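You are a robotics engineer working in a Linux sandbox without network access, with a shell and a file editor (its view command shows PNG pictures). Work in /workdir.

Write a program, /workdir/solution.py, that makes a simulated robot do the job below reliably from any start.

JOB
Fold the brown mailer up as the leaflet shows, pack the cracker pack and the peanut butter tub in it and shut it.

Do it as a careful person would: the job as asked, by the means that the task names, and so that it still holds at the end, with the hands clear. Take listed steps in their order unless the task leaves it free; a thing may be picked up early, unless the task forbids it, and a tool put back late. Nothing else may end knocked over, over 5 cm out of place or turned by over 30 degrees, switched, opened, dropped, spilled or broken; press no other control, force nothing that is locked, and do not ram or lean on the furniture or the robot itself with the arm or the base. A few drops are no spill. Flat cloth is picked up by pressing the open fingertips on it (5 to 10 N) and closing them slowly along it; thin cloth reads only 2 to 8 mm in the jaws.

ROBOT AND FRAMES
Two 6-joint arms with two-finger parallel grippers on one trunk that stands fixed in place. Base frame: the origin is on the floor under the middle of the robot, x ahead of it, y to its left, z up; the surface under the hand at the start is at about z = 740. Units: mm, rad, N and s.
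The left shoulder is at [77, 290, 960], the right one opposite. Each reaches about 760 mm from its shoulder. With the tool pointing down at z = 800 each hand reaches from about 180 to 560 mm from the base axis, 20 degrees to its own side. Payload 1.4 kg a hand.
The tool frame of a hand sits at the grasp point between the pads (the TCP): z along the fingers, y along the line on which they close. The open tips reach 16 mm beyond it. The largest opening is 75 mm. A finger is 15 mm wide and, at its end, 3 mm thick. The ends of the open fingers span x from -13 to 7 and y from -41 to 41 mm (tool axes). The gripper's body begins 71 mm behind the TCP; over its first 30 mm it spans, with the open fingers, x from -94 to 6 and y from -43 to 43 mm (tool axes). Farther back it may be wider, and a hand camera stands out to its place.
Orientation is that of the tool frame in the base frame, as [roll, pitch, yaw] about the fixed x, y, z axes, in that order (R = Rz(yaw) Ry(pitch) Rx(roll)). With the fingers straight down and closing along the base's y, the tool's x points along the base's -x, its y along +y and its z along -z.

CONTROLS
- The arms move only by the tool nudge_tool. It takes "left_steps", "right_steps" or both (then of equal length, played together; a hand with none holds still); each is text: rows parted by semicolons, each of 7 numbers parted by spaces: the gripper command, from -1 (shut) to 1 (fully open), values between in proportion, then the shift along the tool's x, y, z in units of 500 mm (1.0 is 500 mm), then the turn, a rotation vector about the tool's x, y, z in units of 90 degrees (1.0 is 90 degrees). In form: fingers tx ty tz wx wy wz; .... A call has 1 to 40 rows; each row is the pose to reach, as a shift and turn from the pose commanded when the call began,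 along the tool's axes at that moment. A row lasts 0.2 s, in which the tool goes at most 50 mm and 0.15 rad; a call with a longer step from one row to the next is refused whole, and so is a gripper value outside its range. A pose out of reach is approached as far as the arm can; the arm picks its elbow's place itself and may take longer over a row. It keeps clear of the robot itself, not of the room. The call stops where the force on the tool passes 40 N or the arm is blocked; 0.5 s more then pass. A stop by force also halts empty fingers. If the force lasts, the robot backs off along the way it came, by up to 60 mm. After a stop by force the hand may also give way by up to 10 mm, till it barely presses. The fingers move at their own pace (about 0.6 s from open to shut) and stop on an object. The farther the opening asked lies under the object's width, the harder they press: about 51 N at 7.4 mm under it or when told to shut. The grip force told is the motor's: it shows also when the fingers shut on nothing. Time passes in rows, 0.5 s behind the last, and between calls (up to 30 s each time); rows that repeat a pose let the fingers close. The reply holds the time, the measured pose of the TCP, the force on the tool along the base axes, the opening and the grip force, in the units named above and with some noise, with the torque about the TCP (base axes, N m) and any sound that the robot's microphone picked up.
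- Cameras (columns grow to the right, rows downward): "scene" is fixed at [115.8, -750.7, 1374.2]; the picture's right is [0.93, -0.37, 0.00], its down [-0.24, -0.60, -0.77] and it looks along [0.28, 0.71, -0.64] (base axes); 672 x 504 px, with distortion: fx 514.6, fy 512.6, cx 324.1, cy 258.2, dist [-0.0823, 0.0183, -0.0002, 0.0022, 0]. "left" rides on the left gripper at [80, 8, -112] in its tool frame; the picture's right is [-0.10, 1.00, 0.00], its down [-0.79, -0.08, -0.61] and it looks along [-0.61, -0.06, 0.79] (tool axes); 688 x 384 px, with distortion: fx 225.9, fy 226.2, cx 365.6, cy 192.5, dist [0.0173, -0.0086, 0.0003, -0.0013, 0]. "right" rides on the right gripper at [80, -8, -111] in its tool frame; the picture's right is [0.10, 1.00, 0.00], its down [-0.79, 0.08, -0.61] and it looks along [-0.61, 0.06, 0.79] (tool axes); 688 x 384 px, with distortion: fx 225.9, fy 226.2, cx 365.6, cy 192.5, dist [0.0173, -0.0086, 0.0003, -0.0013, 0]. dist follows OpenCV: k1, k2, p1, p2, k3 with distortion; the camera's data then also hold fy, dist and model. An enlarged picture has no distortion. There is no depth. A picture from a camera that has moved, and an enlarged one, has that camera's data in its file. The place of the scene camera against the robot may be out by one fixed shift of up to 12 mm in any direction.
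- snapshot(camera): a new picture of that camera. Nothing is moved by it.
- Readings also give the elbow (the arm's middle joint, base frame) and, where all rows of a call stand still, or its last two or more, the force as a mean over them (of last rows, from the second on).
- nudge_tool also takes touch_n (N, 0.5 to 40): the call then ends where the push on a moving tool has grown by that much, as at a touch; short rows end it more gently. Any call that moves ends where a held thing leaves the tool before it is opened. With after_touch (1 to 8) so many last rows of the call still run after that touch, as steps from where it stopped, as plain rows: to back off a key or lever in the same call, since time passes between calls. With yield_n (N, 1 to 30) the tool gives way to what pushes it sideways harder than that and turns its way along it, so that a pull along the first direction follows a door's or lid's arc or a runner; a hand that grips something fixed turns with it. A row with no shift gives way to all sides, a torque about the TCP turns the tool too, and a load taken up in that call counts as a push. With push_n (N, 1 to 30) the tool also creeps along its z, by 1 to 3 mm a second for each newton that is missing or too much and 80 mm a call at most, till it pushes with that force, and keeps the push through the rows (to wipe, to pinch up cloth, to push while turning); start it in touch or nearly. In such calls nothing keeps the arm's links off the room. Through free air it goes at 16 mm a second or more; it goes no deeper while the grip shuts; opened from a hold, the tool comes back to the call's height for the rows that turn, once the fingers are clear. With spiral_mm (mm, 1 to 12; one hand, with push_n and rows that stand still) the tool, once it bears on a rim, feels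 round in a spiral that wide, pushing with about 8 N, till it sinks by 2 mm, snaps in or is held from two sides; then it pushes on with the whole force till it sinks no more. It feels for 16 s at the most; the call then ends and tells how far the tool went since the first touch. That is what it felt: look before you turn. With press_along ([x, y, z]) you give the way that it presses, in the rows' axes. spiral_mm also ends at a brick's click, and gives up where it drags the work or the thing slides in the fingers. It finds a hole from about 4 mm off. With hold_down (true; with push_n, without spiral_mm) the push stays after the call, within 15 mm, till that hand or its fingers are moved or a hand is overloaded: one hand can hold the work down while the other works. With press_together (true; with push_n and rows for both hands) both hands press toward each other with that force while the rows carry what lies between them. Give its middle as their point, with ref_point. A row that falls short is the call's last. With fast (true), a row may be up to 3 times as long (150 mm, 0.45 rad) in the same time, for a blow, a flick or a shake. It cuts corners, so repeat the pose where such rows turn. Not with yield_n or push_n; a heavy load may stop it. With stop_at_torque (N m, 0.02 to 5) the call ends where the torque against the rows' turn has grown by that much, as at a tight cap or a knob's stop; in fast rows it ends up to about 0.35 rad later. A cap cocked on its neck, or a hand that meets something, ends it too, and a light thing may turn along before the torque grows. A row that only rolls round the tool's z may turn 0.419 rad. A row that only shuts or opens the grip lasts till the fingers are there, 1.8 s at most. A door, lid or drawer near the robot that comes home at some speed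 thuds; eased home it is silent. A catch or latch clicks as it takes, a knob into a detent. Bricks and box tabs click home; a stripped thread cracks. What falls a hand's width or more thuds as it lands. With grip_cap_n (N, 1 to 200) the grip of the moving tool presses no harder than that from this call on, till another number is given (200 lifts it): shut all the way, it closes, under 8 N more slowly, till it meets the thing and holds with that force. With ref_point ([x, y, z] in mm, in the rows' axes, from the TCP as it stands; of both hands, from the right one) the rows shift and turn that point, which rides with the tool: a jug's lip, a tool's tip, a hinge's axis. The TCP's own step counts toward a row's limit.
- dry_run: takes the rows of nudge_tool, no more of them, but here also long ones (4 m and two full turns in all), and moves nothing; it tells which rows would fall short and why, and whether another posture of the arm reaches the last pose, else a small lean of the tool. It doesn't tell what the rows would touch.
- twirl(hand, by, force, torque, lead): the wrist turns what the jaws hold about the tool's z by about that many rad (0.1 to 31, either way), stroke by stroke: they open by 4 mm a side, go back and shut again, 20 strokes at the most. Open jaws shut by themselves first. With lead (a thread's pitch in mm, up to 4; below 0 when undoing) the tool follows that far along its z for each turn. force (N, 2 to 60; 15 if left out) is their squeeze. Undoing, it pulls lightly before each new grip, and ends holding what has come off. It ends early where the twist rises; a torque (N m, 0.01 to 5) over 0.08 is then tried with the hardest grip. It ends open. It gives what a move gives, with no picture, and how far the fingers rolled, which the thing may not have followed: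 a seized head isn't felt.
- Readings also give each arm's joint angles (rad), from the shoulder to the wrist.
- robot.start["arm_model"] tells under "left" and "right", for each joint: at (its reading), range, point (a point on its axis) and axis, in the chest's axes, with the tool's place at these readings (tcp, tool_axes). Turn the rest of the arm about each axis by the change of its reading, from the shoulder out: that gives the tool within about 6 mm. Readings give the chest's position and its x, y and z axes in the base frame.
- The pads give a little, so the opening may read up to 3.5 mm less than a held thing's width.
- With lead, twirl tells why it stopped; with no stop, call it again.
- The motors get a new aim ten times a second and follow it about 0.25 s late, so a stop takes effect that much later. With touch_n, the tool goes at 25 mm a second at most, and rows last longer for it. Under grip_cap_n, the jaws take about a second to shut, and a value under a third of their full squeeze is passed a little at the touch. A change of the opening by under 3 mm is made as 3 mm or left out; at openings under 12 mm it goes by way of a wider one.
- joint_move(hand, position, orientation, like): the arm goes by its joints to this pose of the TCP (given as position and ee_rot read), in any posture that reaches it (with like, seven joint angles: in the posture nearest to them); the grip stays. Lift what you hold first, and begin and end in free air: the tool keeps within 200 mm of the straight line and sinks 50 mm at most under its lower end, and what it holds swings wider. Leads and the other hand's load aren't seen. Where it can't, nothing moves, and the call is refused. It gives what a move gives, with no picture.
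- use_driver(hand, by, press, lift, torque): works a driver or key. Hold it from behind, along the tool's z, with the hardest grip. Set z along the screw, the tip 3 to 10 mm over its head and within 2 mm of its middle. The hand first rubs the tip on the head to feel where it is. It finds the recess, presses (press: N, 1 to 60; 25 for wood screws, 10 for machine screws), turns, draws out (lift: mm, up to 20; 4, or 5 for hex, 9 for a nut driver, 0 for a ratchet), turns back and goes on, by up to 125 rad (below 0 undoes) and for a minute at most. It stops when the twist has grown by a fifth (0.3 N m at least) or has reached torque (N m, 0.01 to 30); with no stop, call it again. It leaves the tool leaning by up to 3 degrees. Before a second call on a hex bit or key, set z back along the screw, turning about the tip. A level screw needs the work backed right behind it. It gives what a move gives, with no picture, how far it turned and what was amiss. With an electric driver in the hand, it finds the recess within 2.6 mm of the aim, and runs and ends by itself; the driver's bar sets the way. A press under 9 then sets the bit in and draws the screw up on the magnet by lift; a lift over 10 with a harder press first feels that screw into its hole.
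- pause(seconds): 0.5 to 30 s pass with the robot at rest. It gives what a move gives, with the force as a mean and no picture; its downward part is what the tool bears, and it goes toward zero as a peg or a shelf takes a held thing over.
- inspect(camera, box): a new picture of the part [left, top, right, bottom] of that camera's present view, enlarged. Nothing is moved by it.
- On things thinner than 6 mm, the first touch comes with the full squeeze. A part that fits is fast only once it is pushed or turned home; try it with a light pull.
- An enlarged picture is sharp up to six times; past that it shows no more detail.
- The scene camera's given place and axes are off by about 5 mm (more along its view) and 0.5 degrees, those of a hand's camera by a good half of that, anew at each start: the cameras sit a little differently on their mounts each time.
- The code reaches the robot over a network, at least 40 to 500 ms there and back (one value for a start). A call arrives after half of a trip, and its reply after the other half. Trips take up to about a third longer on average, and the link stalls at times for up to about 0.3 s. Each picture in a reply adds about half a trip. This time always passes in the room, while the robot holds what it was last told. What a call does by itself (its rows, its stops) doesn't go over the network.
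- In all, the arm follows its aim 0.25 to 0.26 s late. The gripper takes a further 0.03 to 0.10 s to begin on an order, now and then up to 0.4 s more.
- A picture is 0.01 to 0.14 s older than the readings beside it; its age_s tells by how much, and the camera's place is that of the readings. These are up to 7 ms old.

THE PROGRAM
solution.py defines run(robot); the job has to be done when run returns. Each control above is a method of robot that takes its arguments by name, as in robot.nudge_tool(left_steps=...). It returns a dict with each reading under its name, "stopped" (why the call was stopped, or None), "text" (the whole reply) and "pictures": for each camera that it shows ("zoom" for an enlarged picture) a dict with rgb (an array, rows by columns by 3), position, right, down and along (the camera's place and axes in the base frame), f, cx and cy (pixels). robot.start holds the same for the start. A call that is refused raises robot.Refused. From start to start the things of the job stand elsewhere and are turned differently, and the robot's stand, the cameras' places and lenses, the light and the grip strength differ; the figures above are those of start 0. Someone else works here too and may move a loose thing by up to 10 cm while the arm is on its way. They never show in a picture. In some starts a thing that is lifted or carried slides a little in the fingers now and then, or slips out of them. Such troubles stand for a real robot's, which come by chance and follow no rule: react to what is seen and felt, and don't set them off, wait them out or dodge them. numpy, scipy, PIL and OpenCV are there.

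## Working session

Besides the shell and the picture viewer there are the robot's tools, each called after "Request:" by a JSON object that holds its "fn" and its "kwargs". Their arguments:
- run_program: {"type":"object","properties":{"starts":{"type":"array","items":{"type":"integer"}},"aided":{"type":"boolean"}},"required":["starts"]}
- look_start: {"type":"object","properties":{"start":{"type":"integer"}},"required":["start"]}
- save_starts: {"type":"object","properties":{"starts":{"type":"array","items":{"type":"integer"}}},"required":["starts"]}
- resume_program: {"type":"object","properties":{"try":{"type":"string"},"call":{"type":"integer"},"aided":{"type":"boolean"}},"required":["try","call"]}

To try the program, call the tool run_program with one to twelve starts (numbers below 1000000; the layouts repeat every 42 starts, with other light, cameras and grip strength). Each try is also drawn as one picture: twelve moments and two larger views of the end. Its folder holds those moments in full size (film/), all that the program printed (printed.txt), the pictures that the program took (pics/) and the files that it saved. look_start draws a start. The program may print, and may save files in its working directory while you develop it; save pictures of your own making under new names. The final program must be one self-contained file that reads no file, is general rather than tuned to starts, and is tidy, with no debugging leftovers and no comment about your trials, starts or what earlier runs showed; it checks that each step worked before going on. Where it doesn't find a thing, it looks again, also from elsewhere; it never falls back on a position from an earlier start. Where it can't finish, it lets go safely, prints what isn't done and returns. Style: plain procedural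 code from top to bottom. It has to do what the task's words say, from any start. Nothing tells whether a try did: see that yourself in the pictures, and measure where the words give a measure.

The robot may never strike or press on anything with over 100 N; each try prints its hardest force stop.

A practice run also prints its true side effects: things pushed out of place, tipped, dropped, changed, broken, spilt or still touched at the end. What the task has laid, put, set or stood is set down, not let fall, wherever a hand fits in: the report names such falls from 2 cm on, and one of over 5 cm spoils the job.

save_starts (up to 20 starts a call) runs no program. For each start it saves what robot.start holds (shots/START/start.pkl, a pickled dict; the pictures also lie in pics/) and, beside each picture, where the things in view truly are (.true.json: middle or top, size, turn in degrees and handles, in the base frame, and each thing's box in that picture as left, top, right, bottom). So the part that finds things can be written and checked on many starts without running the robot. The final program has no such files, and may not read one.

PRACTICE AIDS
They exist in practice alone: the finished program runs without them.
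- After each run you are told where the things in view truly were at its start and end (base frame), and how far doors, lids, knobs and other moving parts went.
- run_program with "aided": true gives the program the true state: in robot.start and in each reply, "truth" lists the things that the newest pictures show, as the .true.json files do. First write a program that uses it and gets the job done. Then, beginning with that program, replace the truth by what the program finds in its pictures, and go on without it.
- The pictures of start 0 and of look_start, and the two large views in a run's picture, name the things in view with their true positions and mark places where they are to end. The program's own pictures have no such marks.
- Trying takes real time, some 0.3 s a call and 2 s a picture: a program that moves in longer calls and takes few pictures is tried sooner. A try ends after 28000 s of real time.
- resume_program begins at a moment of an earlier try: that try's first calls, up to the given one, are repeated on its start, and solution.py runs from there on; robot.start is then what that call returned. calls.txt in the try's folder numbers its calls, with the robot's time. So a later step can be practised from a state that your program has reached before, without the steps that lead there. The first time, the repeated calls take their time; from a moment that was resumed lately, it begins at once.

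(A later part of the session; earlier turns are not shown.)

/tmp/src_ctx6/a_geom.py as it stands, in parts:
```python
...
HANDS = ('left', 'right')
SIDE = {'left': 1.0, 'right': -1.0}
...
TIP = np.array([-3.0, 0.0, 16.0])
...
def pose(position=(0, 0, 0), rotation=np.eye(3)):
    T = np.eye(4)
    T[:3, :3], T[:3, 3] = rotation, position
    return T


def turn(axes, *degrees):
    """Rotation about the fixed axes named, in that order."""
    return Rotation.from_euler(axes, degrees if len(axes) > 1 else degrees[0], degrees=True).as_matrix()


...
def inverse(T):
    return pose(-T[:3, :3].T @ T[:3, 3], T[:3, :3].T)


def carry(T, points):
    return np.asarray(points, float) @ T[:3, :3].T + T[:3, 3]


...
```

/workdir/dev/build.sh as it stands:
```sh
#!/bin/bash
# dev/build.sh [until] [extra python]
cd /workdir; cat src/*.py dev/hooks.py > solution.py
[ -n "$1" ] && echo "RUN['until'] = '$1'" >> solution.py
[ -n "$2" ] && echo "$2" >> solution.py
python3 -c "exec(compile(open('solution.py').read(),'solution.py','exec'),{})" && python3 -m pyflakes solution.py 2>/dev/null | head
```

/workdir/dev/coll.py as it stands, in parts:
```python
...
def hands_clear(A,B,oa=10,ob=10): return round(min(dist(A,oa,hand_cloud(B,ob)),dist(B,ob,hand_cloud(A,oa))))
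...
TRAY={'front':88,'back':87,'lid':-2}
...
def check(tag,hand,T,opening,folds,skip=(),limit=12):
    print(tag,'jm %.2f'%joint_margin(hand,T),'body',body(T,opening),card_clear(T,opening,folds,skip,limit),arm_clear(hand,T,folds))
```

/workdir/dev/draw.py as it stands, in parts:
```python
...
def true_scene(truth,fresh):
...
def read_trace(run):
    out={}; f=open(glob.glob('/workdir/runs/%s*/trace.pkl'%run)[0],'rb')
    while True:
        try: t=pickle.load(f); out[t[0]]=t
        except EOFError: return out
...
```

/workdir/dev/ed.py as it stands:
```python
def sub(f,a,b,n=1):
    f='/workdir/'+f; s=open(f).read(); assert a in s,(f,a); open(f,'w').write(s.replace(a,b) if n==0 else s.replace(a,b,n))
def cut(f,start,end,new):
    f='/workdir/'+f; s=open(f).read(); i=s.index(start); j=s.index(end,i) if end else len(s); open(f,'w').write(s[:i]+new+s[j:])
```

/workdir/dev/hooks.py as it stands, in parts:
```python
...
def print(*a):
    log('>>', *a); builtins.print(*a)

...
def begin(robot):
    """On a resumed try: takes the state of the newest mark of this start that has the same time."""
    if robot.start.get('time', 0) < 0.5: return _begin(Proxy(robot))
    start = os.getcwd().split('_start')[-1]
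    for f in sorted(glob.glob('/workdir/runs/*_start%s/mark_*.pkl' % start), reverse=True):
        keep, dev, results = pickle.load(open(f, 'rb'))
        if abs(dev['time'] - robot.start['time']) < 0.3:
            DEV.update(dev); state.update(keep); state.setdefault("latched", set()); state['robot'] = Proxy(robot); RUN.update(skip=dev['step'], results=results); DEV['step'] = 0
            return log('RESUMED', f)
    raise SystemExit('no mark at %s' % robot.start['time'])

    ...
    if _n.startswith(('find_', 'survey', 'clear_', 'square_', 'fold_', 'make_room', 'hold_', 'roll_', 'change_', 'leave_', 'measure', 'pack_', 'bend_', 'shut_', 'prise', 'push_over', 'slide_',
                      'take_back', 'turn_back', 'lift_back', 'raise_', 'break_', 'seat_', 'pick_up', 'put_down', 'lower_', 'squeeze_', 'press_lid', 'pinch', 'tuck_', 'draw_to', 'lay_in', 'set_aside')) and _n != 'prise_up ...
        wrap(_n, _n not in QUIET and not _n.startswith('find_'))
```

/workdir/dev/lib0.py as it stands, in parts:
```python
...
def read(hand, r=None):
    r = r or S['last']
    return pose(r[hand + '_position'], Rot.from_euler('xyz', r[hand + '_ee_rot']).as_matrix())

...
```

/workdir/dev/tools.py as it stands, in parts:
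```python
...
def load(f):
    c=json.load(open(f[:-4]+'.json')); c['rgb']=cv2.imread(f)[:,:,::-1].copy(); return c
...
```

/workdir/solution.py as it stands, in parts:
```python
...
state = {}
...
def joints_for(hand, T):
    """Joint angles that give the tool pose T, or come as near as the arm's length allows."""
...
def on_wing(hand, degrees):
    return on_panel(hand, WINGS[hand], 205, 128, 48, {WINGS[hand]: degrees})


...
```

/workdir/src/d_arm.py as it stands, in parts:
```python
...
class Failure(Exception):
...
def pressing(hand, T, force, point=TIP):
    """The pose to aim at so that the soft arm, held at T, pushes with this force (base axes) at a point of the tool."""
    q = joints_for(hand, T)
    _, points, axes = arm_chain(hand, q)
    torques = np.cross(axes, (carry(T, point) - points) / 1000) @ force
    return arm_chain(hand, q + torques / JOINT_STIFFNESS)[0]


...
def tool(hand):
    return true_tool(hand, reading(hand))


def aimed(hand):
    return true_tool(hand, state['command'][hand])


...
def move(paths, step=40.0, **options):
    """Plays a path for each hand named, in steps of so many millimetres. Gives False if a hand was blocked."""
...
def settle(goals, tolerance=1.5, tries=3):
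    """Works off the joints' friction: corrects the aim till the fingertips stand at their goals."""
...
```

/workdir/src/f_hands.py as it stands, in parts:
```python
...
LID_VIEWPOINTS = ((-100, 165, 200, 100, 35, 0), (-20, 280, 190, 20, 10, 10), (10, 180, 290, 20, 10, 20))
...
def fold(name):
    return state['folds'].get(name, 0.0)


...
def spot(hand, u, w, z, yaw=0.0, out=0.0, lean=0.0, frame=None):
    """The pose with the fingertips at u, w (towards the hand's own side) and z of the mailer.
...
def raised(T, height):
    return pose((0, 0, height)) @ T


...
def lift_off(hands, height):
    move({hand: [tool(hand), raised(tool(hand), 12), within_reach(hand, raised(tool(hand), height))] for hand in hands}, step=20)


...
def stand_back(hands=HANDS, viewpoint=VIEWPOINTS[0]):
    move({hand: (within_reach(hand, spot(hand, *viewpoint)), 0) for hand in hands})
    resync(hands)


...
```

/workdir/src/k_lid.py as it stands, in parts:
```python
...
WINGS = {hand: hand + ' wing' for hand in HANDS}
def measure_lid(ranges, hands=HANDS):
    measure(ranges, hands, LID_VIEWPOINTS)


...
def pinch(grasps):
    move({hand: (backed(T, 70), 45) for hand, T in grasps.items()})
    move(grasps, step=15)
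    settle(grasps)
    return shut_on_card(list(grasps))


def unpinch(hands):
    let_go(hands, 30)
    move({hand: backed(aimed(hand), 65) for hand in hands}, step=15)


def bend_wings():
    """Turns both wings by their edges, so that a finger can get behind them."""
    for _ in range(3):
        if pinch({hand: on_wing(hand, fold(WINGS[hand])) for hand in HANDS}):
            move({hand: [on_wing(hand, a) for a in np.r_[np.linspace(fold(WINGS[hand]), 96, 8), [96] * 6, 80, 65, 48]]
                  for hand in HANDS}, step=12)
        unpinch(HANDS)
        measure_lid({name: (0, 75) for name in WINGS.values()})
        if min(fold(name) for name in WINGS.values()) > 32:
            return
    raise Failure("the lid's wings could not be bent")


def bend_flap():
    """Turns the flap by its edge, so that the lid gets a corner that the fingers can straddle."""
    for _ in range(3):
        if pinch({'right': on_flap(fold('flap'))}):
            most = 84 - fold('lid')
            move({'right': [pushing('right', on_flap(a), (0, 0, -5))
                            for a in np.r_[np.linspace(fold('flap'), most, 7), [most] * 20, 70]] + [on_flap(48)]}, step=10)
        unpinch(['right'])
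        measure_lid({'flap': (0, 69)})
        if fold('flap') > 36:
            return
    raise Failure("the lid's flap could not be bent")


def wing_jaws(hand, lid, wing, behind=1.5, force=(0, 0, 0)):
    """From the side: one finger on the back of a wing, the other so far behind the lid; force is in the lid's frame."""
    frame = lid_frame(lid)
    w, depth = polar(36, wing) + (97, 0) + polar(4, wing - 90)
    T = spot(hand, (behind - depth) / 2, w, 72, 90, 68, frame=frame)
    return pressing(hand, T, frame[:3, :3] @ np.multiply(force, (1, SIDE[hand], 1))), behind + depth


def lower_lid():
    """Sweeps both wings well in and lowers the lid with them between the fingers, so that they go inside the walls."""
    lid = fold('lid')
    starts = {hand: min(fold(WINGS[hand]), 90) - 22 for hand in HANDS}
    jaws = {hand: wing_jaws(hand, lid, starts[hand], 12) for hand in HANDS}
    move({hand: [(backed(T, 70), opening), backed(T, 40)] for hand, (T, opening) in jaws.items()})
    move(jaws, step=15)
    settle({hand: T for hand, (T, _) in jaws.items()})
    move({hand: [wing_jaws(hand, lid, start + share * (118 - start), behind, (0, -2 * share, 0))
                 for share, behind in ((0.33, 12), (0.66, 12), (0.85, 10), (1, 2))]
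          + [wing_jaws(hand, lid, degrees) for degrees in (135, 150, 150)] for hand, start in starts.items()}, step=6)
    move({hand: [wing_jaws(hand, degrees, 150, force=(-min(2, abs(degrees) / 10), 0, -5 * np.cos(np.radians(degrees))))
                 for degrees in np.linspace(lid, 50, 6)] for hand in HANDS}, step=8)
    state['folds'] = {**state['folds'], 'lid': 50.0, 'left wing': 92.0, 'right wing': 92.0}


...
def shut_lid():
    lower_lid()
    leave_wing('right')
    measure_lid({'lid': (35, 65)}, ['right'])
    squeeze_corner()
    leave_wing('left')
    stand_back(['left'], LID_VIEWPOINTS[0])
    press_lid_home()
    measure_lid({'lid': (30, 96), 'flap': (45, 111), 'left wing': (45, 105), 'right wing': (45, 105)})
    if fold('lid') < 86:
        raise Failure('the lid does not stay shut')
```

View /tmp/a.png

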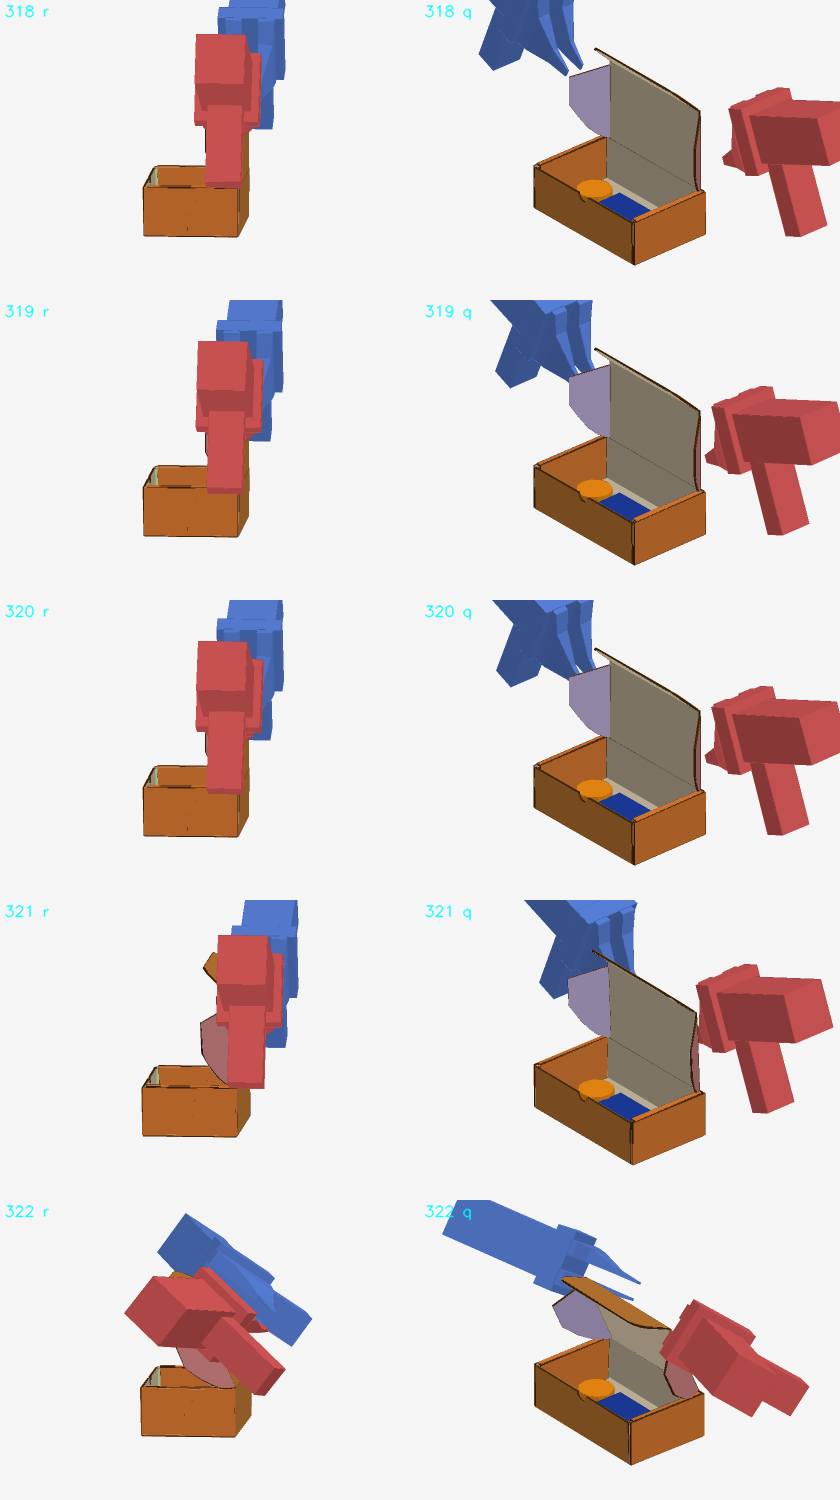

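```bash
cd /workdir; cat > /tmp/q.py <<'E'
import sys; sys.path.insert(0,'/workdir/dev')
from draw import *
np.set_printoptions(precision=1,suppress=True,linewidth=200)
tr=read_trace(sys.argv[1])
for c in map(int,sys.argv[2].split(',')):
    _,truth,fresh,tools,op,est=tr[c]; T,folds,goods=true_scene(truth,fresh)
    print(c,'true',T[:2,3],truth['brown mailer']['yaw']+90,'est',est,{k:round(v) for k,v in folds.items() if k in('lid','flap','back','left wing','right wing','left top','right top')})
    M=pose((est[0],est[1],740),turn('z',est[2]))
    for h in HANDS:
        print('   ',h,[carry(inverse(M)@tools[h],TIP+(0,s*op[h]/2,0))*(1,SIDE[h],1) for s in(1,-1)],op[h])
E
python3 /tmp/q.py 073_start18 317,318,319,320,321,322;  python3 dev/draw.py 073_start18 320,321 tf 1.0 "(40,0,110)"; grep -n "wing_jaws\|behind" dev/old/*/k_lid.py | head; ls dev dev/old
```

```text
317 true [373.   9.] -4.0 est [367.7   6.2  -3.8] {'back': 90, 'lid': 1, 'flap': 45, 'left top': 80, 'left wing': 49, 'right top': 80, 'right wing': 48}
    left [array([-101.4,  164.4,  198.9]), array([-101.4,  164.4,  198.9])] 0.0
    right [array([-99.7, 167. , 199.9]), array([-99.7, 167. , 199.9])] 0.0
318 true [373.   9.] -4.0 est [367.2   9.   -4.2] {'back': 90, 'lid': 1, 'flap': 45, 'left top': 80, 'left wing': 49, 'right top': 80, 'right wing': 48}
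    left [array([ 78.4, 169.6, 153.3]), array([ 54.1, 169.6, 153.4])] 24.3
    right [array([ 56.9, 170.2, 156.7]), array([ 80.8, 170.1, 156.6])] 23.9
319 true [373.   9.] -4.0 est [367.2   9.   -4.2] {'back': 90, 'lid': 1, 'flap': 45, 'left top': 80, 'left wing': 49, 'right top': 80, 'right wing': 48}
    left [array([ 79.2, 132.9, 140.1]), array([ 54.9, 132.8, 140.2])] 24.3
    right [array([ 56.7, 131.9, 143.5]), array([ 80.6, 131.8, 143.4])] 23.9
320 true [373.   9.] -4.0 est [367.2   9.   -4.2] {'back': 90, 'lid': 1, 'flap': 45, 'left top': 80, 'left wing': 49, 'right top': 80, 'right wing': 48}
    left [array([ 79.7, 131.4, 141.9]), array([ 55.4, 131.3, 142. ])] 24.3
    right [array([ 56.8, 131.9, 143.3]), array([ 80.7, 132. , 143.2])] 23.9
321 true [336.  13.] -5.0 est [367.2   9.   -4.2] {'back': 90, 'lid': 2, 'flap': 45, 'left top': 80, 'left wing': 49, 'right top': 80, 'right wing': 48}
    left [array([ 67.2,  68.7, 142. ]), array([ 43.8,  68.8, 142.1])] 23.4
    right [array([ 44.8,  68.5, 142.5]), array([ 67.8,  68.5, 142.5])] 23.0
322 true [305.  15.] -6.0 est [367.2   9.   -4.2] {'back': 91, 'lid': 23, 'flap': 45, 'left top': 95, 'left wing': 61, 'right top': 95, 'right wing': 60}
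    left [array([ 42. ,  79.7, 152.8]), array([ 29. ,  78.1, 134.7])] 22.3
    right [array([ 28.6,  76.4, 135. ]), array([ 41.9,  79. , 152.4])] 22.0
dev/old/src_ctx6/k_lid.py:37:def flap_jaws(hand, degrees, behind):
dev/old/src_ctx6/k_lid.py:38:    """The front fingertip on the flap that stands at this angle, the other one so far behind the lid."""
dev/old/src_ctx6/k_lid.py:40:    return spot(hand, (behind - depth) / 2, 25, 128.5 + s, 90, 38, frame=lid_frame(state['folds']['lid'])), behind + depth
dev/old/src_ctx6/k_lid.py:44:    """The inner finger behind the lid, the outer one against the outside of a wing at this angle."""
dev/old/src_ctx7/k_lid.py:41:    """Turns both wings by their edges, so that a finger can get behind them."""
dev/old/src_ctx7/k_lid.py:67:def wing_jaws(hand, lid, wing, behind=1.5, force=(0, 0, 0)):
dev/old/src_ctx7/k_lid.py:68:    """From the side: one finger on the back of a wing, the other so far behind the lid; force is in the lid's frame."""
dev/old/src_ctx7/k_lid.py:71:    T = spot(hand, (behind - depth) / 2, w, 72, 90, 68, frame=frame)
dev/old/src_ctx7/k_lid.py:72:    return pressing(hand, T, frame[:3, :3] @ np.multiply(force, (1, SIDE[hand], 1))), behind + depth
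dev/old/src_ctx7/k_lid.py:79:    jaws = {hand: wing_jaws(hand, lid, starts[hand], 12) for hand in HANDS}
dev:
build.sh
cal1.py
cal2.py
cal3.py
cal_013_start1.pkl
cal_013_start13.pkl
cal_013_start3.pkl
coll.py
draw.py
e1.py
ed.py
head.py
hooks.py
lg.sh
lib0.py
lid_066_solution.py
lid_068.py
mont.py
mos.py
old
rect.py
t_find.py
t_goods.py
tips.py
tools.py
x_body.py
x_shape.py

dev/old:
src_ctx6
src_ctx7
```

View /tmp/a.png

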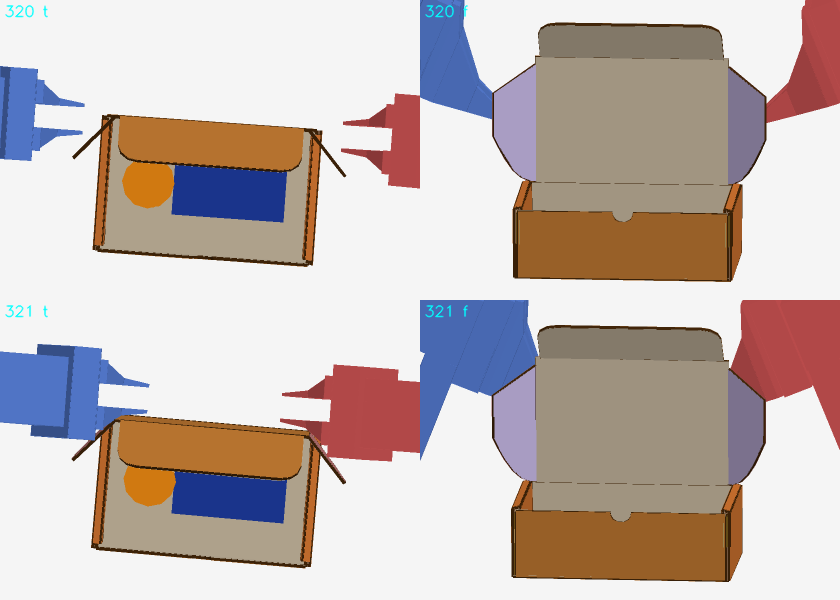

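```bash
cd /workdir; cat dev/coll.py; cat dev/tools.py; grep -n -B2 -A25 "def run" runs/062_start16/solution.py 2>/dev/null | tail -50; ls runs/062_start16 | head -30
```

```text
import sys; sys.path.insert(0,'/workdir/dev')
from draw import *
g=lib('z'); globals().update({k:v for k,v in g.items() if not k.startswith('__')})
state['x']=np.r_[ARM_MEAN,ARM_MEAN,np.zeros(6),370,0,0]; state['folds']={}
def panel_points(step=3):
    out={}
    for k,n in enumerate(NAMES):
        I,J=np.nonzero(SHEET[::2*step,::2*step]==k+1); p=np.c_[J*step-160,I*step-275,np.full(len(I),1.5)]
        out[n]=np.vstack([p,RIM_POINT[RIM_PANEL==k]+(0,0,1.5)])
    return out
PP=panel_points()
def hulls(opening): return [ConvexHull(p,qhull_options='QJ').equations for p in hand_parts(opening)]
def dist(T,opening,pts):
    q=carry(inverse(T),pts); return min((q@h[:,:3].T+h[:,3]).max(1).min() for h in hulls(opening))
def card_clear(T,opening,folds,skip=(),limit=8):
    P=panel_poses(folds); r={n:dist(T,opening,carry(mailer_pose()@P[n],PP[n]))-1.5 for n in NAMES if n not in skip}
    return {n:round(v) for n,v in r.items() if v<limit}
def hand_cloud(T,opening):
    rs=np.random.default_rng(0); out=[]
    for p in hand_parts(opening):
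        i,j=np.triu_indices(len(p),1); out+= [p]+[p[i]*t+p[j]*(1-t) for t in (.25,.5,.75)]
    return carry(T,np.vstack(out))
def hands_clear(A,B,oa=10,ob=10): return round(min(dist(A,oa,hand_cloud(B,ob)),dist(B,ob,hand_cloud(A,oa))))
def low(T,o=10): return round(hand_cloud(T,o)[:,2].min()-740)
def body(T,o=10):
    c=hand_cloud(T,o); c=c[c[:,2]<865]; return round(c[:,0].min()) if len(c) else 999
TRAY={'front':88,'back':87,'lid':-2}
for h in HANDS: TRAY.update({h+' front ear':90,h+' back ear':90,h+' outer':90,h+' top':81,h+' inner':99})
def pic(scenes,views='rfq',centre=(30,0,120),scale=.7):
    ims=[];lab=[]
    for name,folds,tools,op in scenes:
        F=faces_of(mailer_pose(),folds,tools,op)
        for v in views: ims.append(render(F,*VIEWS[v],carry(mailer_pose(),centre),scale)); lab.append('%s %s'%(name,v))
    sheet(ims,len(views) if len(views)>1 else 3,labels=lab)
def wrist_parts(hand,T):
    _,p,ax=arm_chain(hand,joints_for(hand,T)); out=p[4]-(60,300*SIDE[hand],p[4][2]); a=ax[4]*SIDE[hand]
    def cyl(A,B,r):
        d=(B-A)/np.linalg.norm(B-A); e=np.cross(d,(.3,.5,.8)); e/=np.linalg.norm(e); f=np.cross(d,e)
        ring=np.array([r*(np.cos(t)*e+np.sin(t)*f) for t in np.arange(10)*np.pi/5]); return np.vstack([A+ring,B+ring])
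    return {'motor':cyl(p[4],p[4]+88*a,32),'j4':cyl(p[3]-40*ax[3],p[3]+40*ax[3],34),'link':cyl(p[3]+50*a,p[4]+50*a,30),'fore':cyl(p[2],p[3],35)}
def arm_clear(hand,T,folds,limit=25):
    P=panel_poses(folds); r={}
    for k,part in wrist_parts(hand,T).items():
        h=ConvexHull(part,qhull_options='QJ').equations
        for n in NAMES:
            d=(carry(mailer_pose()@P[n],PP[n])@h[:,:3].T+h[:,3]).max(1).min()-1.5
            if d<limit: r[k+':'+n]=round(d)
        if part[:,2].min()-740<limit: r[k+':table']=round(part[:,2].min()-740)
    return r
def check(tag,hand,T,opening,folds,skip=(),limit=12):
    print(tag,'jm %.2f'%joint_margin(hand,T),'body',body(T,opening),card_clear(T,opening,folds,skip,limit),arm_clear(hand,T,folds))
import sys,json,pickle,glob,os
import numpy as np,cv2
np.set_printoptions(precision=1,suppress=True,linewidth=220)
def load(f):
    c=json.load(open(f[:-4]+'.json')); c['rgb']=cv2.imread(f)[:,:,::-1].copy(); return c
def lib(upto='z'):
    g={}
    exec(compile(''.join(open(f).read() for f in sorted(glob.glob('/workdir/src/*.py')) if os.path.basename(f)[0]<=upto),'lib','exec'),g)
    return g
def overlay(g,view,T,folds,scale=1,color=None):
    im=cv2.resize(view['rgb'],None,fx=scale,fy=scale,interpolation=cv2.INTER_CUBIC)
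    hid=cv2.resize(view['hidden'],None,fx=scale,fy=scale,interpolation=cv2.INTER_NEAREST)>.5; im[hid]=im[hid]*.7+np.array([0,0,60])
    e=g['edges_in_view'](view,T,folds)
    if len(e[0]):
        w=g['place_edges'](view,e,T,folds)[2]
        s=g['edge_support'](view,T,folds)[0]
        for p,q in zip((w+.5)*scale-.5,s): cv2.circle(im,(int(p[0]*16),int(p[1]*16)),14,color or ((0,255,0) if q>.4 else (255,0,255)),-1,cv2.LINE_AA,4)
    return im
def sheet(ims,cols,out='/tmp/a.png',w=None,labels=None):
    if w: ims=[cv2.resize(i,(w,int(i.shape[0]*w/i.shape[1])),interpolation=cv2.INTER_AREA) for i in ims]
    H=max(i.shape[0] for i in ims);W=max(i.shape[1] for i in ims)
    M=np.zeros((H*((len(ims)+cols-1)//cols),W*cols,3),np.uint8)
    for k,i in enumerate(ims):
        i=np.ascontiguousarray(i)
        if labels: cv2.putText(i,str(labels[k]),(4,16),0,.5,(0,255,255),1,cv2.LINE_AA)
        M[H*(k//cols):H*(k//cols)+i.shape[0],W*(k%cols):W*(k%cols)+i.shape[1]]=i
    cv2.imwrite(out,M[:,:,::-1])
def truebox(g,things):
    t={x['name']:x for x in things}
    m=t['brown mailer']; c=np.array(m['centre'][:2]); yaw=m['yaw']+90
    return g['pose']([c[0],c[1],740],g['turn']('z',yaw))
1199-    return 'A%.1f B%.1f C%.1f tab w %.2f z %.2f'%(f[h+' outer'],f[h+' top'],f[h+' inner'],108.3+69*np.cos(a)+6.8*np.cos(b)+69.9*np.cos(c),1.5+69*np.sin(a)+6.8*np.sin(b)+69.9*np.sin(c)-1.5*abs(np.cos(c)))
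1200-
1201:def run(robot):
1202-    restore(robot,'061_start16','tray')
1203-    peek()
1204-    state['folds']=true_folds(); forget_mailer(true_place()+(-4,4,1),(4,4,2))
1205-    move({k:spot(k,-30,150,140,20,20,15) for k in HANDS})
1206-    for k in HANDS: look(k,{'back':3,'lid':4,'front':3})
1207-    mark('tray')
1208-    take_wings(); show('wings','left','right')
1209-    turn_wing('right',np.linspace(0,143,12),14); brief('R143','right')
1210-    turn_wing('right',np.linspace(143,55,7)); brief('R55','right')
1211-    turn_wing('left',np.linspace(0,143,12),14); brief('L143','left')
1212-    turn_wing('left',np.linspace(143,80,5)); turn_wing('right',[55,68,80]); show('80')
1213-    move({h:[tool(h)]*2 for h in HANDS},step=8); move({h:[(aimed(h),30)]*4 for h in HANDS})
1214-    move({h:backed(tool(h),60) for h in HANDS},step=15); 
1215-    move({k:spot(k,-60,150,160,20,20,15) for k in HANDS}); peek('wings')
1216-    loosen(3,2)
1217-    for k in HANDS: look(k,{'lid':5,'left wing':8,'right wing':8,'flap':5})
1218-    mark('wings')
1219-    h='right'; lid=state['folds']['lid']
1220-    G=on_flap(h,state['folds'].get('flap',0),lid)
1221-    move({h:[(raised(tool(h),120),45),backed(G,80)]}); move({h:G},step=15); settle({h:G}); print(set_grip(h,0)); brief('flap',h)
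1222-    for a,l in ((0,lid),(20,-4),(40,-8),(60,-12),(80,-15),(103,-15)):
1223-        move({h:pushing(h,on_flap(h,a,l),(0,0,-6))},step=10); brief(a,h)
1224-    move({h:[aimed(h)]*12}); show()
1225-    move({h:[on_flap(h,a,l) for a,l in ((85,-10),(65,-3))]},step=10); let_go(h,30); move({h:backed(tool(h),70)},step=15)
1226-    peek('flap'); mark('flap')
calls.txt
film
film.png
fit_253.jpg
fit_254.jpg
mark_flap.pkl
mark_tray.pkl
mark_wings.pkl
pics
printed.txt
solution.py
texts.txt
trace.pkl
view_253.pkl
view_254.pkl
view_270.pkl
view_271.pkl
```

```bash
cd /workdir; grep -A14 -E "^def (take_wings|turn_wing|on_wing)" runs/062_start16/solution.py | head -50; grep -E "R143|R55|L143|^80|wings|STOP|REACH" runs/062_start16/printed.txt | cut -c1-220; cat > /tmp/q.py <<'E'
import sys; sys.path.insert(0,'/workdir/dev')
from coll import *
for x0 in (370,390):
  state['x'][66]=x0
  F={**TRAY,'back':89,'lid':0}
  state['folds']=F
  for d in (50,96,110,120,130,140,150):
    T=on_wing('right',d)
    check('x%d wing %d'%(x0,d),'right',T,3,{**F,'right wing':d},skip=('right wing',))
    print('    q',np.round(joints_for('right',T),2),'hands', [hands_clear(T,on_wing('left',e)) for e in (0,30,50,70,d)])
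E
python3 /tmp/q.py
```

```text
def on_wing(hand, degrees):
    return on_panel(hand, hand + ' wing', 205, 128, 48, {hand + ' wing': degrees})


def take_wings():
    grasps = {hand: on_wing(hand, state['folds'].get(hand + ' wing', 0.0)) for hand in HANDS}
    move({hand: (backed(T, 70), 45) for hand, T in grasps.items()})
    move(grasps, step=15)
    settle(grasps)
    move({hand: [(aimed(hand), 0)] * 5 for hand in HANDS}, grip_cap_n=200)


def turn_wing(hand, angles, dwell=0):
    path = [on_wing(hand, angle) for angle in angles]
    move({hand: path + path[-1:] * dwell}, step=12)
    state['folds'][hand + ' wing'] = angles[-1]


def on_flap(hand, flap, lid):
    return on_panel(hand, 'flap', 284, 30, 40, {'flap': flap, 'lid': lid})

# ================================================================ development only
import pickle, os, time, sys
np.set_printoptions(precision=1, suppress=True, linewidth=220)
DEV = {'calls': 0, 'truth': {}, 'n': 0, 'minmargin': 9, 'force': 0}
SHORT = {'front wall': 'front', 'back wall': 'back', 'lid': 'lid', 'tuck flap': 'flap'}
for _h in HANDS:
wings c259 box [389. -45.   5.]  F~89 B~89 lfe=90 lbe~90 lo=90 lt=80 li=99 rfe=90 rbe~90 ro=90 rt=81 ri=98 l[ 70.  128.2 140.1] r[ 69.6 128.6 140.3]
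R143 c260 F~89 B=89 T=-9 lfe~90 lbe~90 lo=90 lt=80 li=99 rfe=90 rbe~90 ro=90 rt=81 ri=98 rw=142 t0 tip [ 49.6  71.  140.4] F [-0.   0.2  0.7]
R55 c261 F~89 B~89 lfe=90 lbe~90 lo=90 lt=80 li=99 lw=-2 rfe=90 rbe~90 ro=90 rt=81 ri=98 rw=57 t0 tip [ 44.3 115.5 140.2] F [-1.3  0.4  1.4]
  REACH call 262 ['left hand out of reach, approached as far as the arm can: row 23 (row 23: the arm would meet the other arm; short by 24.0 mm and 0.122 rad)']
L143 c262 F~89 B=89 lfe~90 lbe~90 lo=90 lt=80 li=99 lw=132 rfe=90 rbe~90 ro=90 rt=81 ri=98 rw=58 t0 tip [ 47.7  76.1 141.8] F [-9.1 -5.3 23.3]
80 c264 box [375. -19.   9.] tilt 6 F~89 B~89 lfe=90 lbe~90 lo=90 lt=80 li=99 lw=68 rfe=90 rbe~90 ro=90 rt=81 ri=98 rw=82
PEEK wings c269 box [371. -21.  11.]  F=89 B~89 lfe=90 lbe~90 lo=90 lt=80 li=99 lw=57 rfe=90 rbe~90 ro=90 rt=81 ri=98 rw=71
MARK wings call 271 t=490
80 c282 F~89 B=90 L=5 T=73 lfe~90 lbe~90 lo=90 lt=80 li=99 lw=57 rfe=90 rbe~90 ro=90 rt=81 ri=98 rw=71 t15 tip [ 87.7  31.4 201.7] F [-0.2 -0.1 -5.3]
x370 wing 50 jm 0.72 body 999 {} {}
    q [ 0.4  0.1  2.3 -0.1  1.3 -0.2] hands [132, 118, 127, 110, 127]
x370 wing 96 jm 0.89 body 999 {} {}
    q [0.7 0.2 2.2 0.2 2.1 0.6] hands [125, 91, 84, 100, 69]
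x370 wing 110 jm 0.81 body 999 {} {}
    q [0.8 0.3 2.  0.5 2.3 1. ] hands [105, 87, 75, 77, -7]
x370 wing 120 jm 0.74 body 999 {'flap': 6} {}
    q [0.8 0.4 1.8 0.7 2.4 1.2] hands [87, 78, 69, 58, -27]
x370 wing 130 jm 0.57 body 999 {'lid': 11, 'flap': 0} {'motor:flap': 23}
    q [0.8 0.6 1.6 1.  2.4 1.5] hands [67, 63, 64, 33, -34]
x370 wing 140 jm 0.29 body 999 {'lid': 9, 'flap': -6} {'motor:flap': 8}
    q [0.8 0.7 1.3 1.2 2.4 1.7] hands [56, 46, 33, 5, -24]
x370 wing 150 jm 0.01 body 999 {'lid': 4, 'flap': -14} {'motor:flap': -7, 'link:flap': 8}
    q [0.8 0.9 1.1 1.5 2.4 2. ] hands [40, 26, 12, -2, -31]
x390 wing 50 jm 0.79 body 999 {} {}
    q [ 0.4  0.1  2.3 -0.   1.3 -0.2] hands [132, 118, 127, 110, 127]
x390 wing 96 jm 0.95 body 999 {} {}
    q [0.7 0.2 2.1 0.2 2.1 0.6] hands [125, 91, 84, 100, 69]
x390 wing 110 jm 0.82 body 999 {} {}
    q [0.8 0.3 1.9 0.4 2.3 0.9] hands [105, 87, 75, 77, -7]
x390 wing 120 jm 0.75 body 999 {'flap': 6} {}
    q [0.8 0.5 1.7 0.7 2.4 1.2] hands [87, 78, 69, 58, -27]
x390 wing 130 jm 0.58 body 999 {'lid': 11, 'flap': 0} {'motor:flap': 23}
    q [0.8 0.6 1.5 1.  2.4 1.4] hands [67, 63, 64, 33, -34]
x390 wing 140 jm 0.29 body 999 {'lid': 9, 'flap': -6} {'motor:flap': 8, 'link:flap': 23}
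    q [0.8 0.8 1.2 1.2 2.4 1.7] hands [56, 46, 33, 5, -24]
x390 wing 150 jm -0.02 body 999 {'lid': 4, 'flap': -14} {'motor:flap': -7, 'link:flap': 10}
    q [0.8 0.9 0.9 1.6 2.4 1.9] hands [40, 26, 12, -2, -31]
```

```bash
cd /workdir
cat > /tmp/q.py <<'E'
import sys; sys.path.insert(0,'/workdir/dev')
from coll import *
for x0 in (370,390):
  state['x'][66]=x0
  F={**TRAY,'back':89,'lid':0}
  state['folds']=F
  for a in ((0,104,73,90,0,10),(0,104,73,90,0,20),(-10,104,73,90,0,20),(0,104,73,90,10,20),(0,104,73,0,0,25)):
    T=spot('right',*a)
    check('x%d %s'%(x0,a),'right',T,0,F,limit=25); print(hands_clear(T,spot('left',*a)))
E
python3 /tmp/q.py; grep -n "" runs/073_start18/calls.txt | sed -n '288,296p'; python3 - <<'E'
import pickle
import sys; sys.path.insert(0,'/workdir/dev')
from draw import *
t=read_trace('073_start18')[344][1]
for k in ('left top','left inner','lid','left wing','flap','brown mailer'): print(t[k])
E
```

```text
x370 (0, 104, 73, 90, 0, 10) jm 0.88 body 347 {'right front ear': 13, 'right back ear': 16, 'right outer': 1, 'right top': 0, 'right inner': 0} {'motor:flap': 10}
22
x370 (0, 104, 73, 90, 0, 20) jm 1.00 body 333 {'right front ear': 12, 'right back ear': 18, 'right outer': 1, 'right top': 0, 'right inner': 0} {}
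22
x370 (-10, 104, 73, 90, 0, 20) jm 0.97 body 323 {'right front ear': 9, 'right back ear': 22, 'right outer': 1, 'right top': -1, 'right inner': 0} {}
22
x370 (0, 104, 73, 90, 10, 20) jm 0.87 body 333 {'right front ear': 12, 'right back ear': 17, 'right outer': 0, 'right top': 0, 'right inner': 0} {}
35
x370 (0, 104, 73, 0, 0, 25) jm 0.94 body 336 {'lid': 16, 'flap': 22, 'right front ear': 11, 'right back ear': 19, 'right outer': 0, 'right top': -2, 'right inner': -2, 'right wing': 16} {'motor:flap': 17}
104
x390 (0, 104, 73, 90, 0, 10) jm 0.85 body 367 {'right front ear': 13, 'right back ear': 16, 'right outer': 1, 'right top': 0, 'right inner': 0} {'motor:flap': 9}
22
x390 (0, 104, 73, 90, 0, 20) jm 1.07 body 353 {'right front ear': 12, 'right back ear': 18, 'right outer': 1, 'right top': 0, 'right inner': 0} {}
22
x390 (-10, 104, 73, 90, 0, 20) jm 1.04 body 343 {'right front ear': 9, 'right back ear': 22, 'right outer': 1, 'right top': -1, 'right inner': 0} {}
22
x390 (0, 104, 73, 90, 10, 20) jm 0.94 body 353 {'right front ear': 12, 'right back ear': 17, 'right outer': 0, 'right top': 0, 'right inner': 0} {}
35
x390 (0, 104, 73, 0, 0, 25) jm 1.01 body 356 {'lid': 16, 'flap': 22, 'right front ear': 11, 'right back ear': 19, 'right outer': 0, 'right top': -2, 'right inner': -2, 'right wing': 16} {'motor:flap': 16}
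104
288:288 624.2 s snapshot
289:289 626.8 s nudge_tool
290:290 629.1 s nudge_tool
291:291 629.3 s snapshot
292:292 629.7 s snapshot
293:293 632.2 s nudge_tool
294:294 634.0 s nudge_tool
295:295 634.9 s nudge_tool
296:296 635.9 s nudge_tool
{'name': 'brown mailer left wall top', 'centre': [375.0, 199.0, 810.0], 'moves': 'turns', 'axis': [1.0, 0.02, 0.0], 'pivot': [375.0, 202.0, 810.0], 'now': 92.9, 'shut_open': [90.0, 0.0]}
{'name': 'brown mailer left inner wall', 'centre': [375.0, 195.0, 776.0], 'handles': [[375.0, 194.0, 750.0]], 'moves': 'turns', 'axis': [1.0, 0.02, 0.0], 'pivot': [375.0, 195.0, 810.0], 'now': 86.5, 'shut_open': [90.0, 0.0]}
{'name': 'brown mailer lid', 'centre': [431.0, 94.0, 874.0], 'moves': 'turns', 'axis': [0.02, -1.0, 0.0], 'pivot': [443.0, 95.0, 810.0], 'now': 10.7, 'shut_open': [90.0, 0.0]}
{'name': 'brown mailer left lid wing', 'centre': [410.0, 209.0, 872.0], 'handles': [[388.0, 226.0, 882.0]], 'moves': 'turns', 'axis': [-0.19, 0.0, 0.98], 'pivot': [429.0, 191.0, 873.0], 'now': 47.2, 'shut_open': [90.0, 0.0]}
{'name': 'brown mailer tuck flap', 'centre': [389.0, 94.0, 947.0], 'handles': [[367.0, 93.0, 954.0]], 'moves': 'turns', 'axis': [0.02, -1.0, 0.0], 'pivot': [418.0, 94.0, 938.0], 'now': 61.2, 'shut_open': [90.0, 0.0]}
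{'name': 'brown mailer', 'centre': [377.0, 93.0, 741.0], 'size': [216.0, 133.0, 3.0], 'yaw': -89.0, 'tilt': 0, 'foot_top_z': [740.0, 743.0]}
```

```bash
cd /workdir; python3 - <<'E'
exec(open('/workdir/dev/ed.py').read())
cut('k_lid','def bend_wings():','def bend_flap():','''def bend_wings():
    """Turns each wing far in by its edge, while the other hand steadies the lid, so that a finger gets a hold on its back."""
    for attempt in range(3):
        if min(fold(name) for name in WINGS.values()) > 56:
            return
        if pinch({hand: on_wing(hand, fold(WINGS[hand])) for hand in HANDS}):
            for hand in HANDS:
                angles = np.r_[np.linspace(fold(WINGS[hand]), 124, 9), [124] * (18 + 10 * attempt), 105, 85, 65, 46]
                move({hand: [on_wing(hand, degrees) for degrees in angles]}, step=12)
            move({hand: on_wing(hand, 62) for hand in HANDS}, step=12)
        unpinch(HANDS)
        measure_lid({'flap': (fold('flap') - 12, fold('flap') + 6), **{name: (0, 84) for name in WINGS.values()}})
    raise Failure("the lid's wings could not be bent")


''')
sub('k_lid','for degrees in (135, 150, 150)]','for degrees in (135, 150, 158, 158)]')
sub('k_lid','wing_jaws(hand, degrees, 150, force','wing_jaws(hand, degrees, 158, force')
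sub('k_lid',"measure_lid({'lid': (35, 65)}, ['right'])","measure_lid({'lid': (0, 69)}, ['right'])")
sub('k_lid',"measure_lid({'lid': (30, 96), 'flap': (45, 111), 'left wing': (45, 105), 'right wing': (45, 105)})","measure_lid({'lid': (-9, 96), 'flap': (45, 111), 'left wing': (0, 105), 'right wing': (0, 105)})")
open('src/i_roll.py','a').write('''

def press_top(hand):
    """Presses the top strip level, which sets the tabs deep in their slots."""
    top = spot(hand, 0, 102, 72, 90, -5, 20)
    move({hand: (raised(top, 70), 0)})
    move({hand: raised(top, 15)}, step=25)
    settle({hand: raised(top, 12)})
    lag = pose((carry(aimed(hand), TIP) - carry(tool(hand), TIP)) * (1, 1, 0))
    move({hand: [lag @ top] + [lag @ pressing(hand, top, (0, 0, -16))] * 8}, step=6)
    lift_off([hand], 70)
    stand_back([hand], LID_VIEWPOINTS[0])
''')
sub('z_run',"        bend_wings()\n","        press_top('left')\n        press_top('right')\n        bend_wings()\n")
E
cat dev/ed.py; dev/build.sh "" "RUN['verbose']=1"
```

```text
def sub(f,a,b,n=1):
    f='/workdir/'+f; s=open(f).read(); assert a in s,(f,a); open(f,'w').write(s.replace(a,b) if n==0 else s.replace(a,b,n))
def cut(f,start,end,new):
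    f='/workdir/'+f; s=open(f).read(); i=s.index(start); j=s.index(end,i) if end else len(s); open(f,'w').write(s[:i]+new+s[j:])Traceback (most recent call last):
  File "<stdin>", line 2, in <module>
  File "<string>", line 4, in cut
FileNotFoundError: [Errno 2] No such file or directory: '/workdir/k_lid'
```

Request:
{"fn": "resume_program", "kwargs": {"try": "073_start18", "call": 292, "aided": true}}

```text
start 18: the program crashed; ended at 630 s after 0 calls; force stops 0; side effects: none; picture: runs/074_start18/film.png
truly, at the start (base frame, mm): brown mailer middle [443.0, 67.0, 741.0], turned -51.0 degrees; cracker pack middle [488.0, -254.0, 749.0], turned 137.0 degrees; brown mailer inside top [446.0, 69.0, 743.0], turned -51.0 degrees; peanut butter tub middle [482.0, 360.0, 752.0], turned -60.0 degrees; brown mailer front wall middle [364.0, 3.0, 741.0], turned to 0.0 degrees (shut 90.0, open 0.0); brown mailer left front ear middle [280.0, 109.0, 741.0], turned to -0.0 degrees (shut 90.0, open 0.0); brown mailer left wall top middle [329.0, 207.0, 741.0], turned to 0.0 degrees (shut 90.0, open 0.0); brown mailer right front ear middle [450.0, -101.0, 741.0], turned to -0.0 degrees (shut 90.0, open 0.0); brown mailer left outer wall middle [353.0, 178.0, 741.0], turned to 0.0 degrees (shut 90.0, open 0.0); brown mailer left inner wall middle [306.0, 237.0, 741.0], turned to 0.0 degrees (shut 90.0, open 0.0); brown mailer left back ear middle [435.0, 234.0, 741.0], turned to 0.0 degrees (shut 90.0, open 0.0); brown mailer right outer wall middle [532.0, -45.0, 741.0], turned to 0.0 degrees (shut 90.0, open 0.0); brown mailer right wall top middle [556.0, -74.0, 741.0], turned to 0.0 degrees (shut 90.0, open 0.0); brown mailer back wall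 middle [521.0, 130.0, 741.0], turned to -0.0 degrees (shut 90.0, open 0.0); brown mailer right inner wall middle [580.0, -103.0, 741.0], turned to 0.0 degrees (shut 90.0, open 0.0); brown mailer left lid wing middle [522.0, 289.0, 741.0], turned to 0.0 degrees (shut 90.0, open 0.0)
truly, at the end (base frame, mm): brown mailer middle [374.0, 6.0, 741.0], turned -93.0 degrees; cracker pack middle [374.0, -17.0, 752.0], turned -93.0 degrees; brown mailer inside top [378.0, 5.0, 743.0], turned -93.0 degrees; peanut butter tub middle [381.0, 64.0, 755.0], turned -64.0 degrees; brown mailer right wall top middle [369.0, -99.0, 811.0], turned to 79.8 degrees (shut 90.0, open 0.0); brown mailer left wall top middle [380.0, 111.0, 811.0], turned to 80.4 degrees (shut 90.0, open 0.0); brown mailer right lid wing middle [437.0, -121.0, 877.0], turned to 0.0 degrees (shut 90.0, open 0.0); brown mailer left lid wing middle [450.0, 125.0, 877.0], turned to 0.2 degrees (shut 90.0, open 0.0); brown mailer right front ear middle [332.0, -97.0, 775.0], turned to 89.6 degrees (shut 90.0, open 0.0); brown mailer left front ear middle [343.0, 113.0, 775.0], turned to 89.6 degrees (shut 90.0, open 0.0); brown mailer right outer wall middle [369.0, -103.0, 776.0], turned to 89.7 degrees (shut 90.0, open 0.0); brown mailer right inner wall middle [369.0, -96.0, 778.0], turned to 99.5 degrees (shut 90.0, open 0.0); brown mailer left outer wall middle [380.0, 114.0, 776.0], turned to 89.7 degrees (shut 90.0, open 0.0); brown mailer left inner wall middle [380.0, 107.0, 778.0], turned to 99.0 degrees (shut 90.0, open 0.0); brown mailer right back ear middle [406.0, -101.0, 775.0], turned to 89.6 degrees (shut 90.0, open 0.0); brown mailer left back ear middle [417.0, 109.0, 775.0], turned to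 89.6 degrees (shut 90.0, open 0.0)
truly, parts that move: brown mailer front wall turns from 90 (shut) to 0 (open) degrees: 0 at the start, 0 to 89 on the way, 89 at the end; brown mailer left front ear turns from 90 (shut) to 0 (open) degrees: -0 at the start, -0 to 91.4 on the way, 89.6 at the end; brown mailer left wall top turns from 90 (shut) to 0 (open) degrees: 0 at the start, 0 to 98.5 on the way, 80.4 at the end; brown mailer right front ear turns from 90 (shut) to 0 (open) degrees: -0 at the start, -0 to 95.2 on the way, 89.6 at the end; brown mailer left outer wall turns from 90 (shut) to 0 (open) degrees: 0 at the start, 0 to 90.4 on the way, 89.7 at the end; brown mailer left inner wall turns from 90 (shut) to 0 (open) degrees: 0 at the start, -0.1 to 110.3 on the way, 99 at the end; brown mailer left back ear turns from 90 (shut) to 0 (open) degrees: 0 at the start, 0 to 93.4 on the way, 89.6 at the end; brown mailer right outer wall turns from 90 (shut) to 0 (open) degrees: 0 at the start, 0 to 90.8 on the way, 89.7 at the end
no mark at 629.7
```

```bash
cd /workdir; cat > dev/ed.py <<'E'
def _p(f): return '/workdir/'+f if '/' in f else '/workdir/src/'+f+'.py'
def sub(f,a,b,n=1):
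    f=_p(f); s=open(f).read(); assert a in s,(f,a); open(f,'w').write(s.replace(a,b) if n==0 else s.replace(a,b,n))
def cut(f,start,end,new):
    f=_p(f); s=open(f).read(); i=s.index(start); j=s.index(end,i) if end else len(s); open(f,'w').write(s[:i]+new+s[j:])
E
python3 - <<'E'
exec(open('/workdir/dev/ed.py').read())
cut('k_lid','def bend_wings():','def bend_flap():','''def bend_wings():
    """Turns each wing far in by its edge, while the other hand steadies the lid, so that a finger gets a hold on its back."""
    for attempt in range(3):
        if min(fold(name) for name in WINGS.values()) > 56:
            return
        if pinch({hand: on_wing(hand, fold(WINGS[hand])) for hand in HANDS}):
            for hand in HANDS:
                angles = np.r_[np.linspace(fold(WINGS[hand]), 124, 9), [124] * (18 + 10 * attempt), 105, 85, 65, 46]
                move({hand: [on_wing(hand, degrees) for degrees in angles]}, step=12)
            move({hand: on_wing(hand, 62) for hand in HANDS}, step=12)
        unpinch(HANDS)
        measure_lid({'flap': (fold('flap') - 12, fold('flap') + 6), **{name: (0, 84) for name in WINGS.values()}})
    raise Failure("the lid's wings could not be bent")


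''')
sub('k_lid','for degrees in (135, 150, 150)]','for degrees in (135, 150, 158, 158)]')
sub('k_lid','wing_jaws(hand, degrees, 150, force','wing_jaws(hand, degrees, 158, force')
sub('k_lid',"measure_lid({'lid': (35, 65)}, ['right'])","measure_lid({'lid': (0, 69)}, ['right'])")
sub('k_lid',"measure_lid({'lid': (30, 96), 'flap': (45, 111), 'left wing': (45, 105), 'right wing': (45, 105)})","measure_lid({'lid': (-9, 96), 'flap': (45, 111), 'left wing': (0, 105), 'right wing': (0, 105)})")
if 'def press_top' not in open('src/i_roll.py').read(): open('src/i_roll.py','a').write('''

def press_top(hand):
    """Presses the top strip level, which sets the tabs deep in their slots."""
    top = spot(hand, 0, 102, 72, 90, -5, 20)
    move({hand: (raised(top, 70), 0)})
    move({hand: raised(top, 15)}, step=25)
    settle({hand: raised(top, 12)})
    lag = pose((carry(aimed(hand), TIP) - carry(tool(hand), TIP)) * (1, 1, 0))
    move({hand: [lag @ top] + [lag @ pressing(hand, top, (0, 0, -16))] * 8}, step=6)
    lift_off([hand], 70)
    stand_back([hand], LID_VIEWPOINTS[0])
''')
sub('z_run',"        bend_wings()\n","        press_top('left')\n        press_top('right')\n        bend_wings()\n")
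sub('dev/hooks.py',"""    for f in sorted(glob.glob('/workdir/runs/*_start%s/mark_*.pkl' % start), reverse=True):
        keep, dev, results = pickle.load(open(f, 'rb'))
        if abs(dev['time'] - robot.start['time']) < 0.3:""","""    for f in sorted(glob.glob('/workdir/runs/*_start%s/mark_*.pkl' % start), reverse=True):
        keep, dev, results = pickle.load(open(f, 'rb'))
        r = keep['reply']
        if abs(dev['time'] - robot.start['time']) < 1.5 and ('left_position' not in robot.start or all(np.linalg.norm(np.subtract(r[h + '_position'], robot.start[h + '_position'])) < 2 for h in HANDS)):""")
sub('dev/hooks.py',"'press_lid',","'press_lid', 'press_top',")
import pickle
k,d,r=pickle.load(open('runs/073_start18/mark_292.pkl','rb')); print(d['time'],k['reply']['time'])
E
dev/build.sh "" "RUN['verbose']=1"; grep -A6 '^#29[12] ' runs/073_start18/texts.txt | cut -c1-150
```

```text
629.1 629.1
#291 snapshot take_view<look
taken
#292 snapshot take_view<look
taken
#293 nudge_tool pinch<bend_wings
time: 632.2
left_position: [454.3, 199.0, 942.0]
left_ee_rot: [-3.074, 0.845, 1.597]
left_wrist_force: [-6.9, -2.5, -2.1]
```

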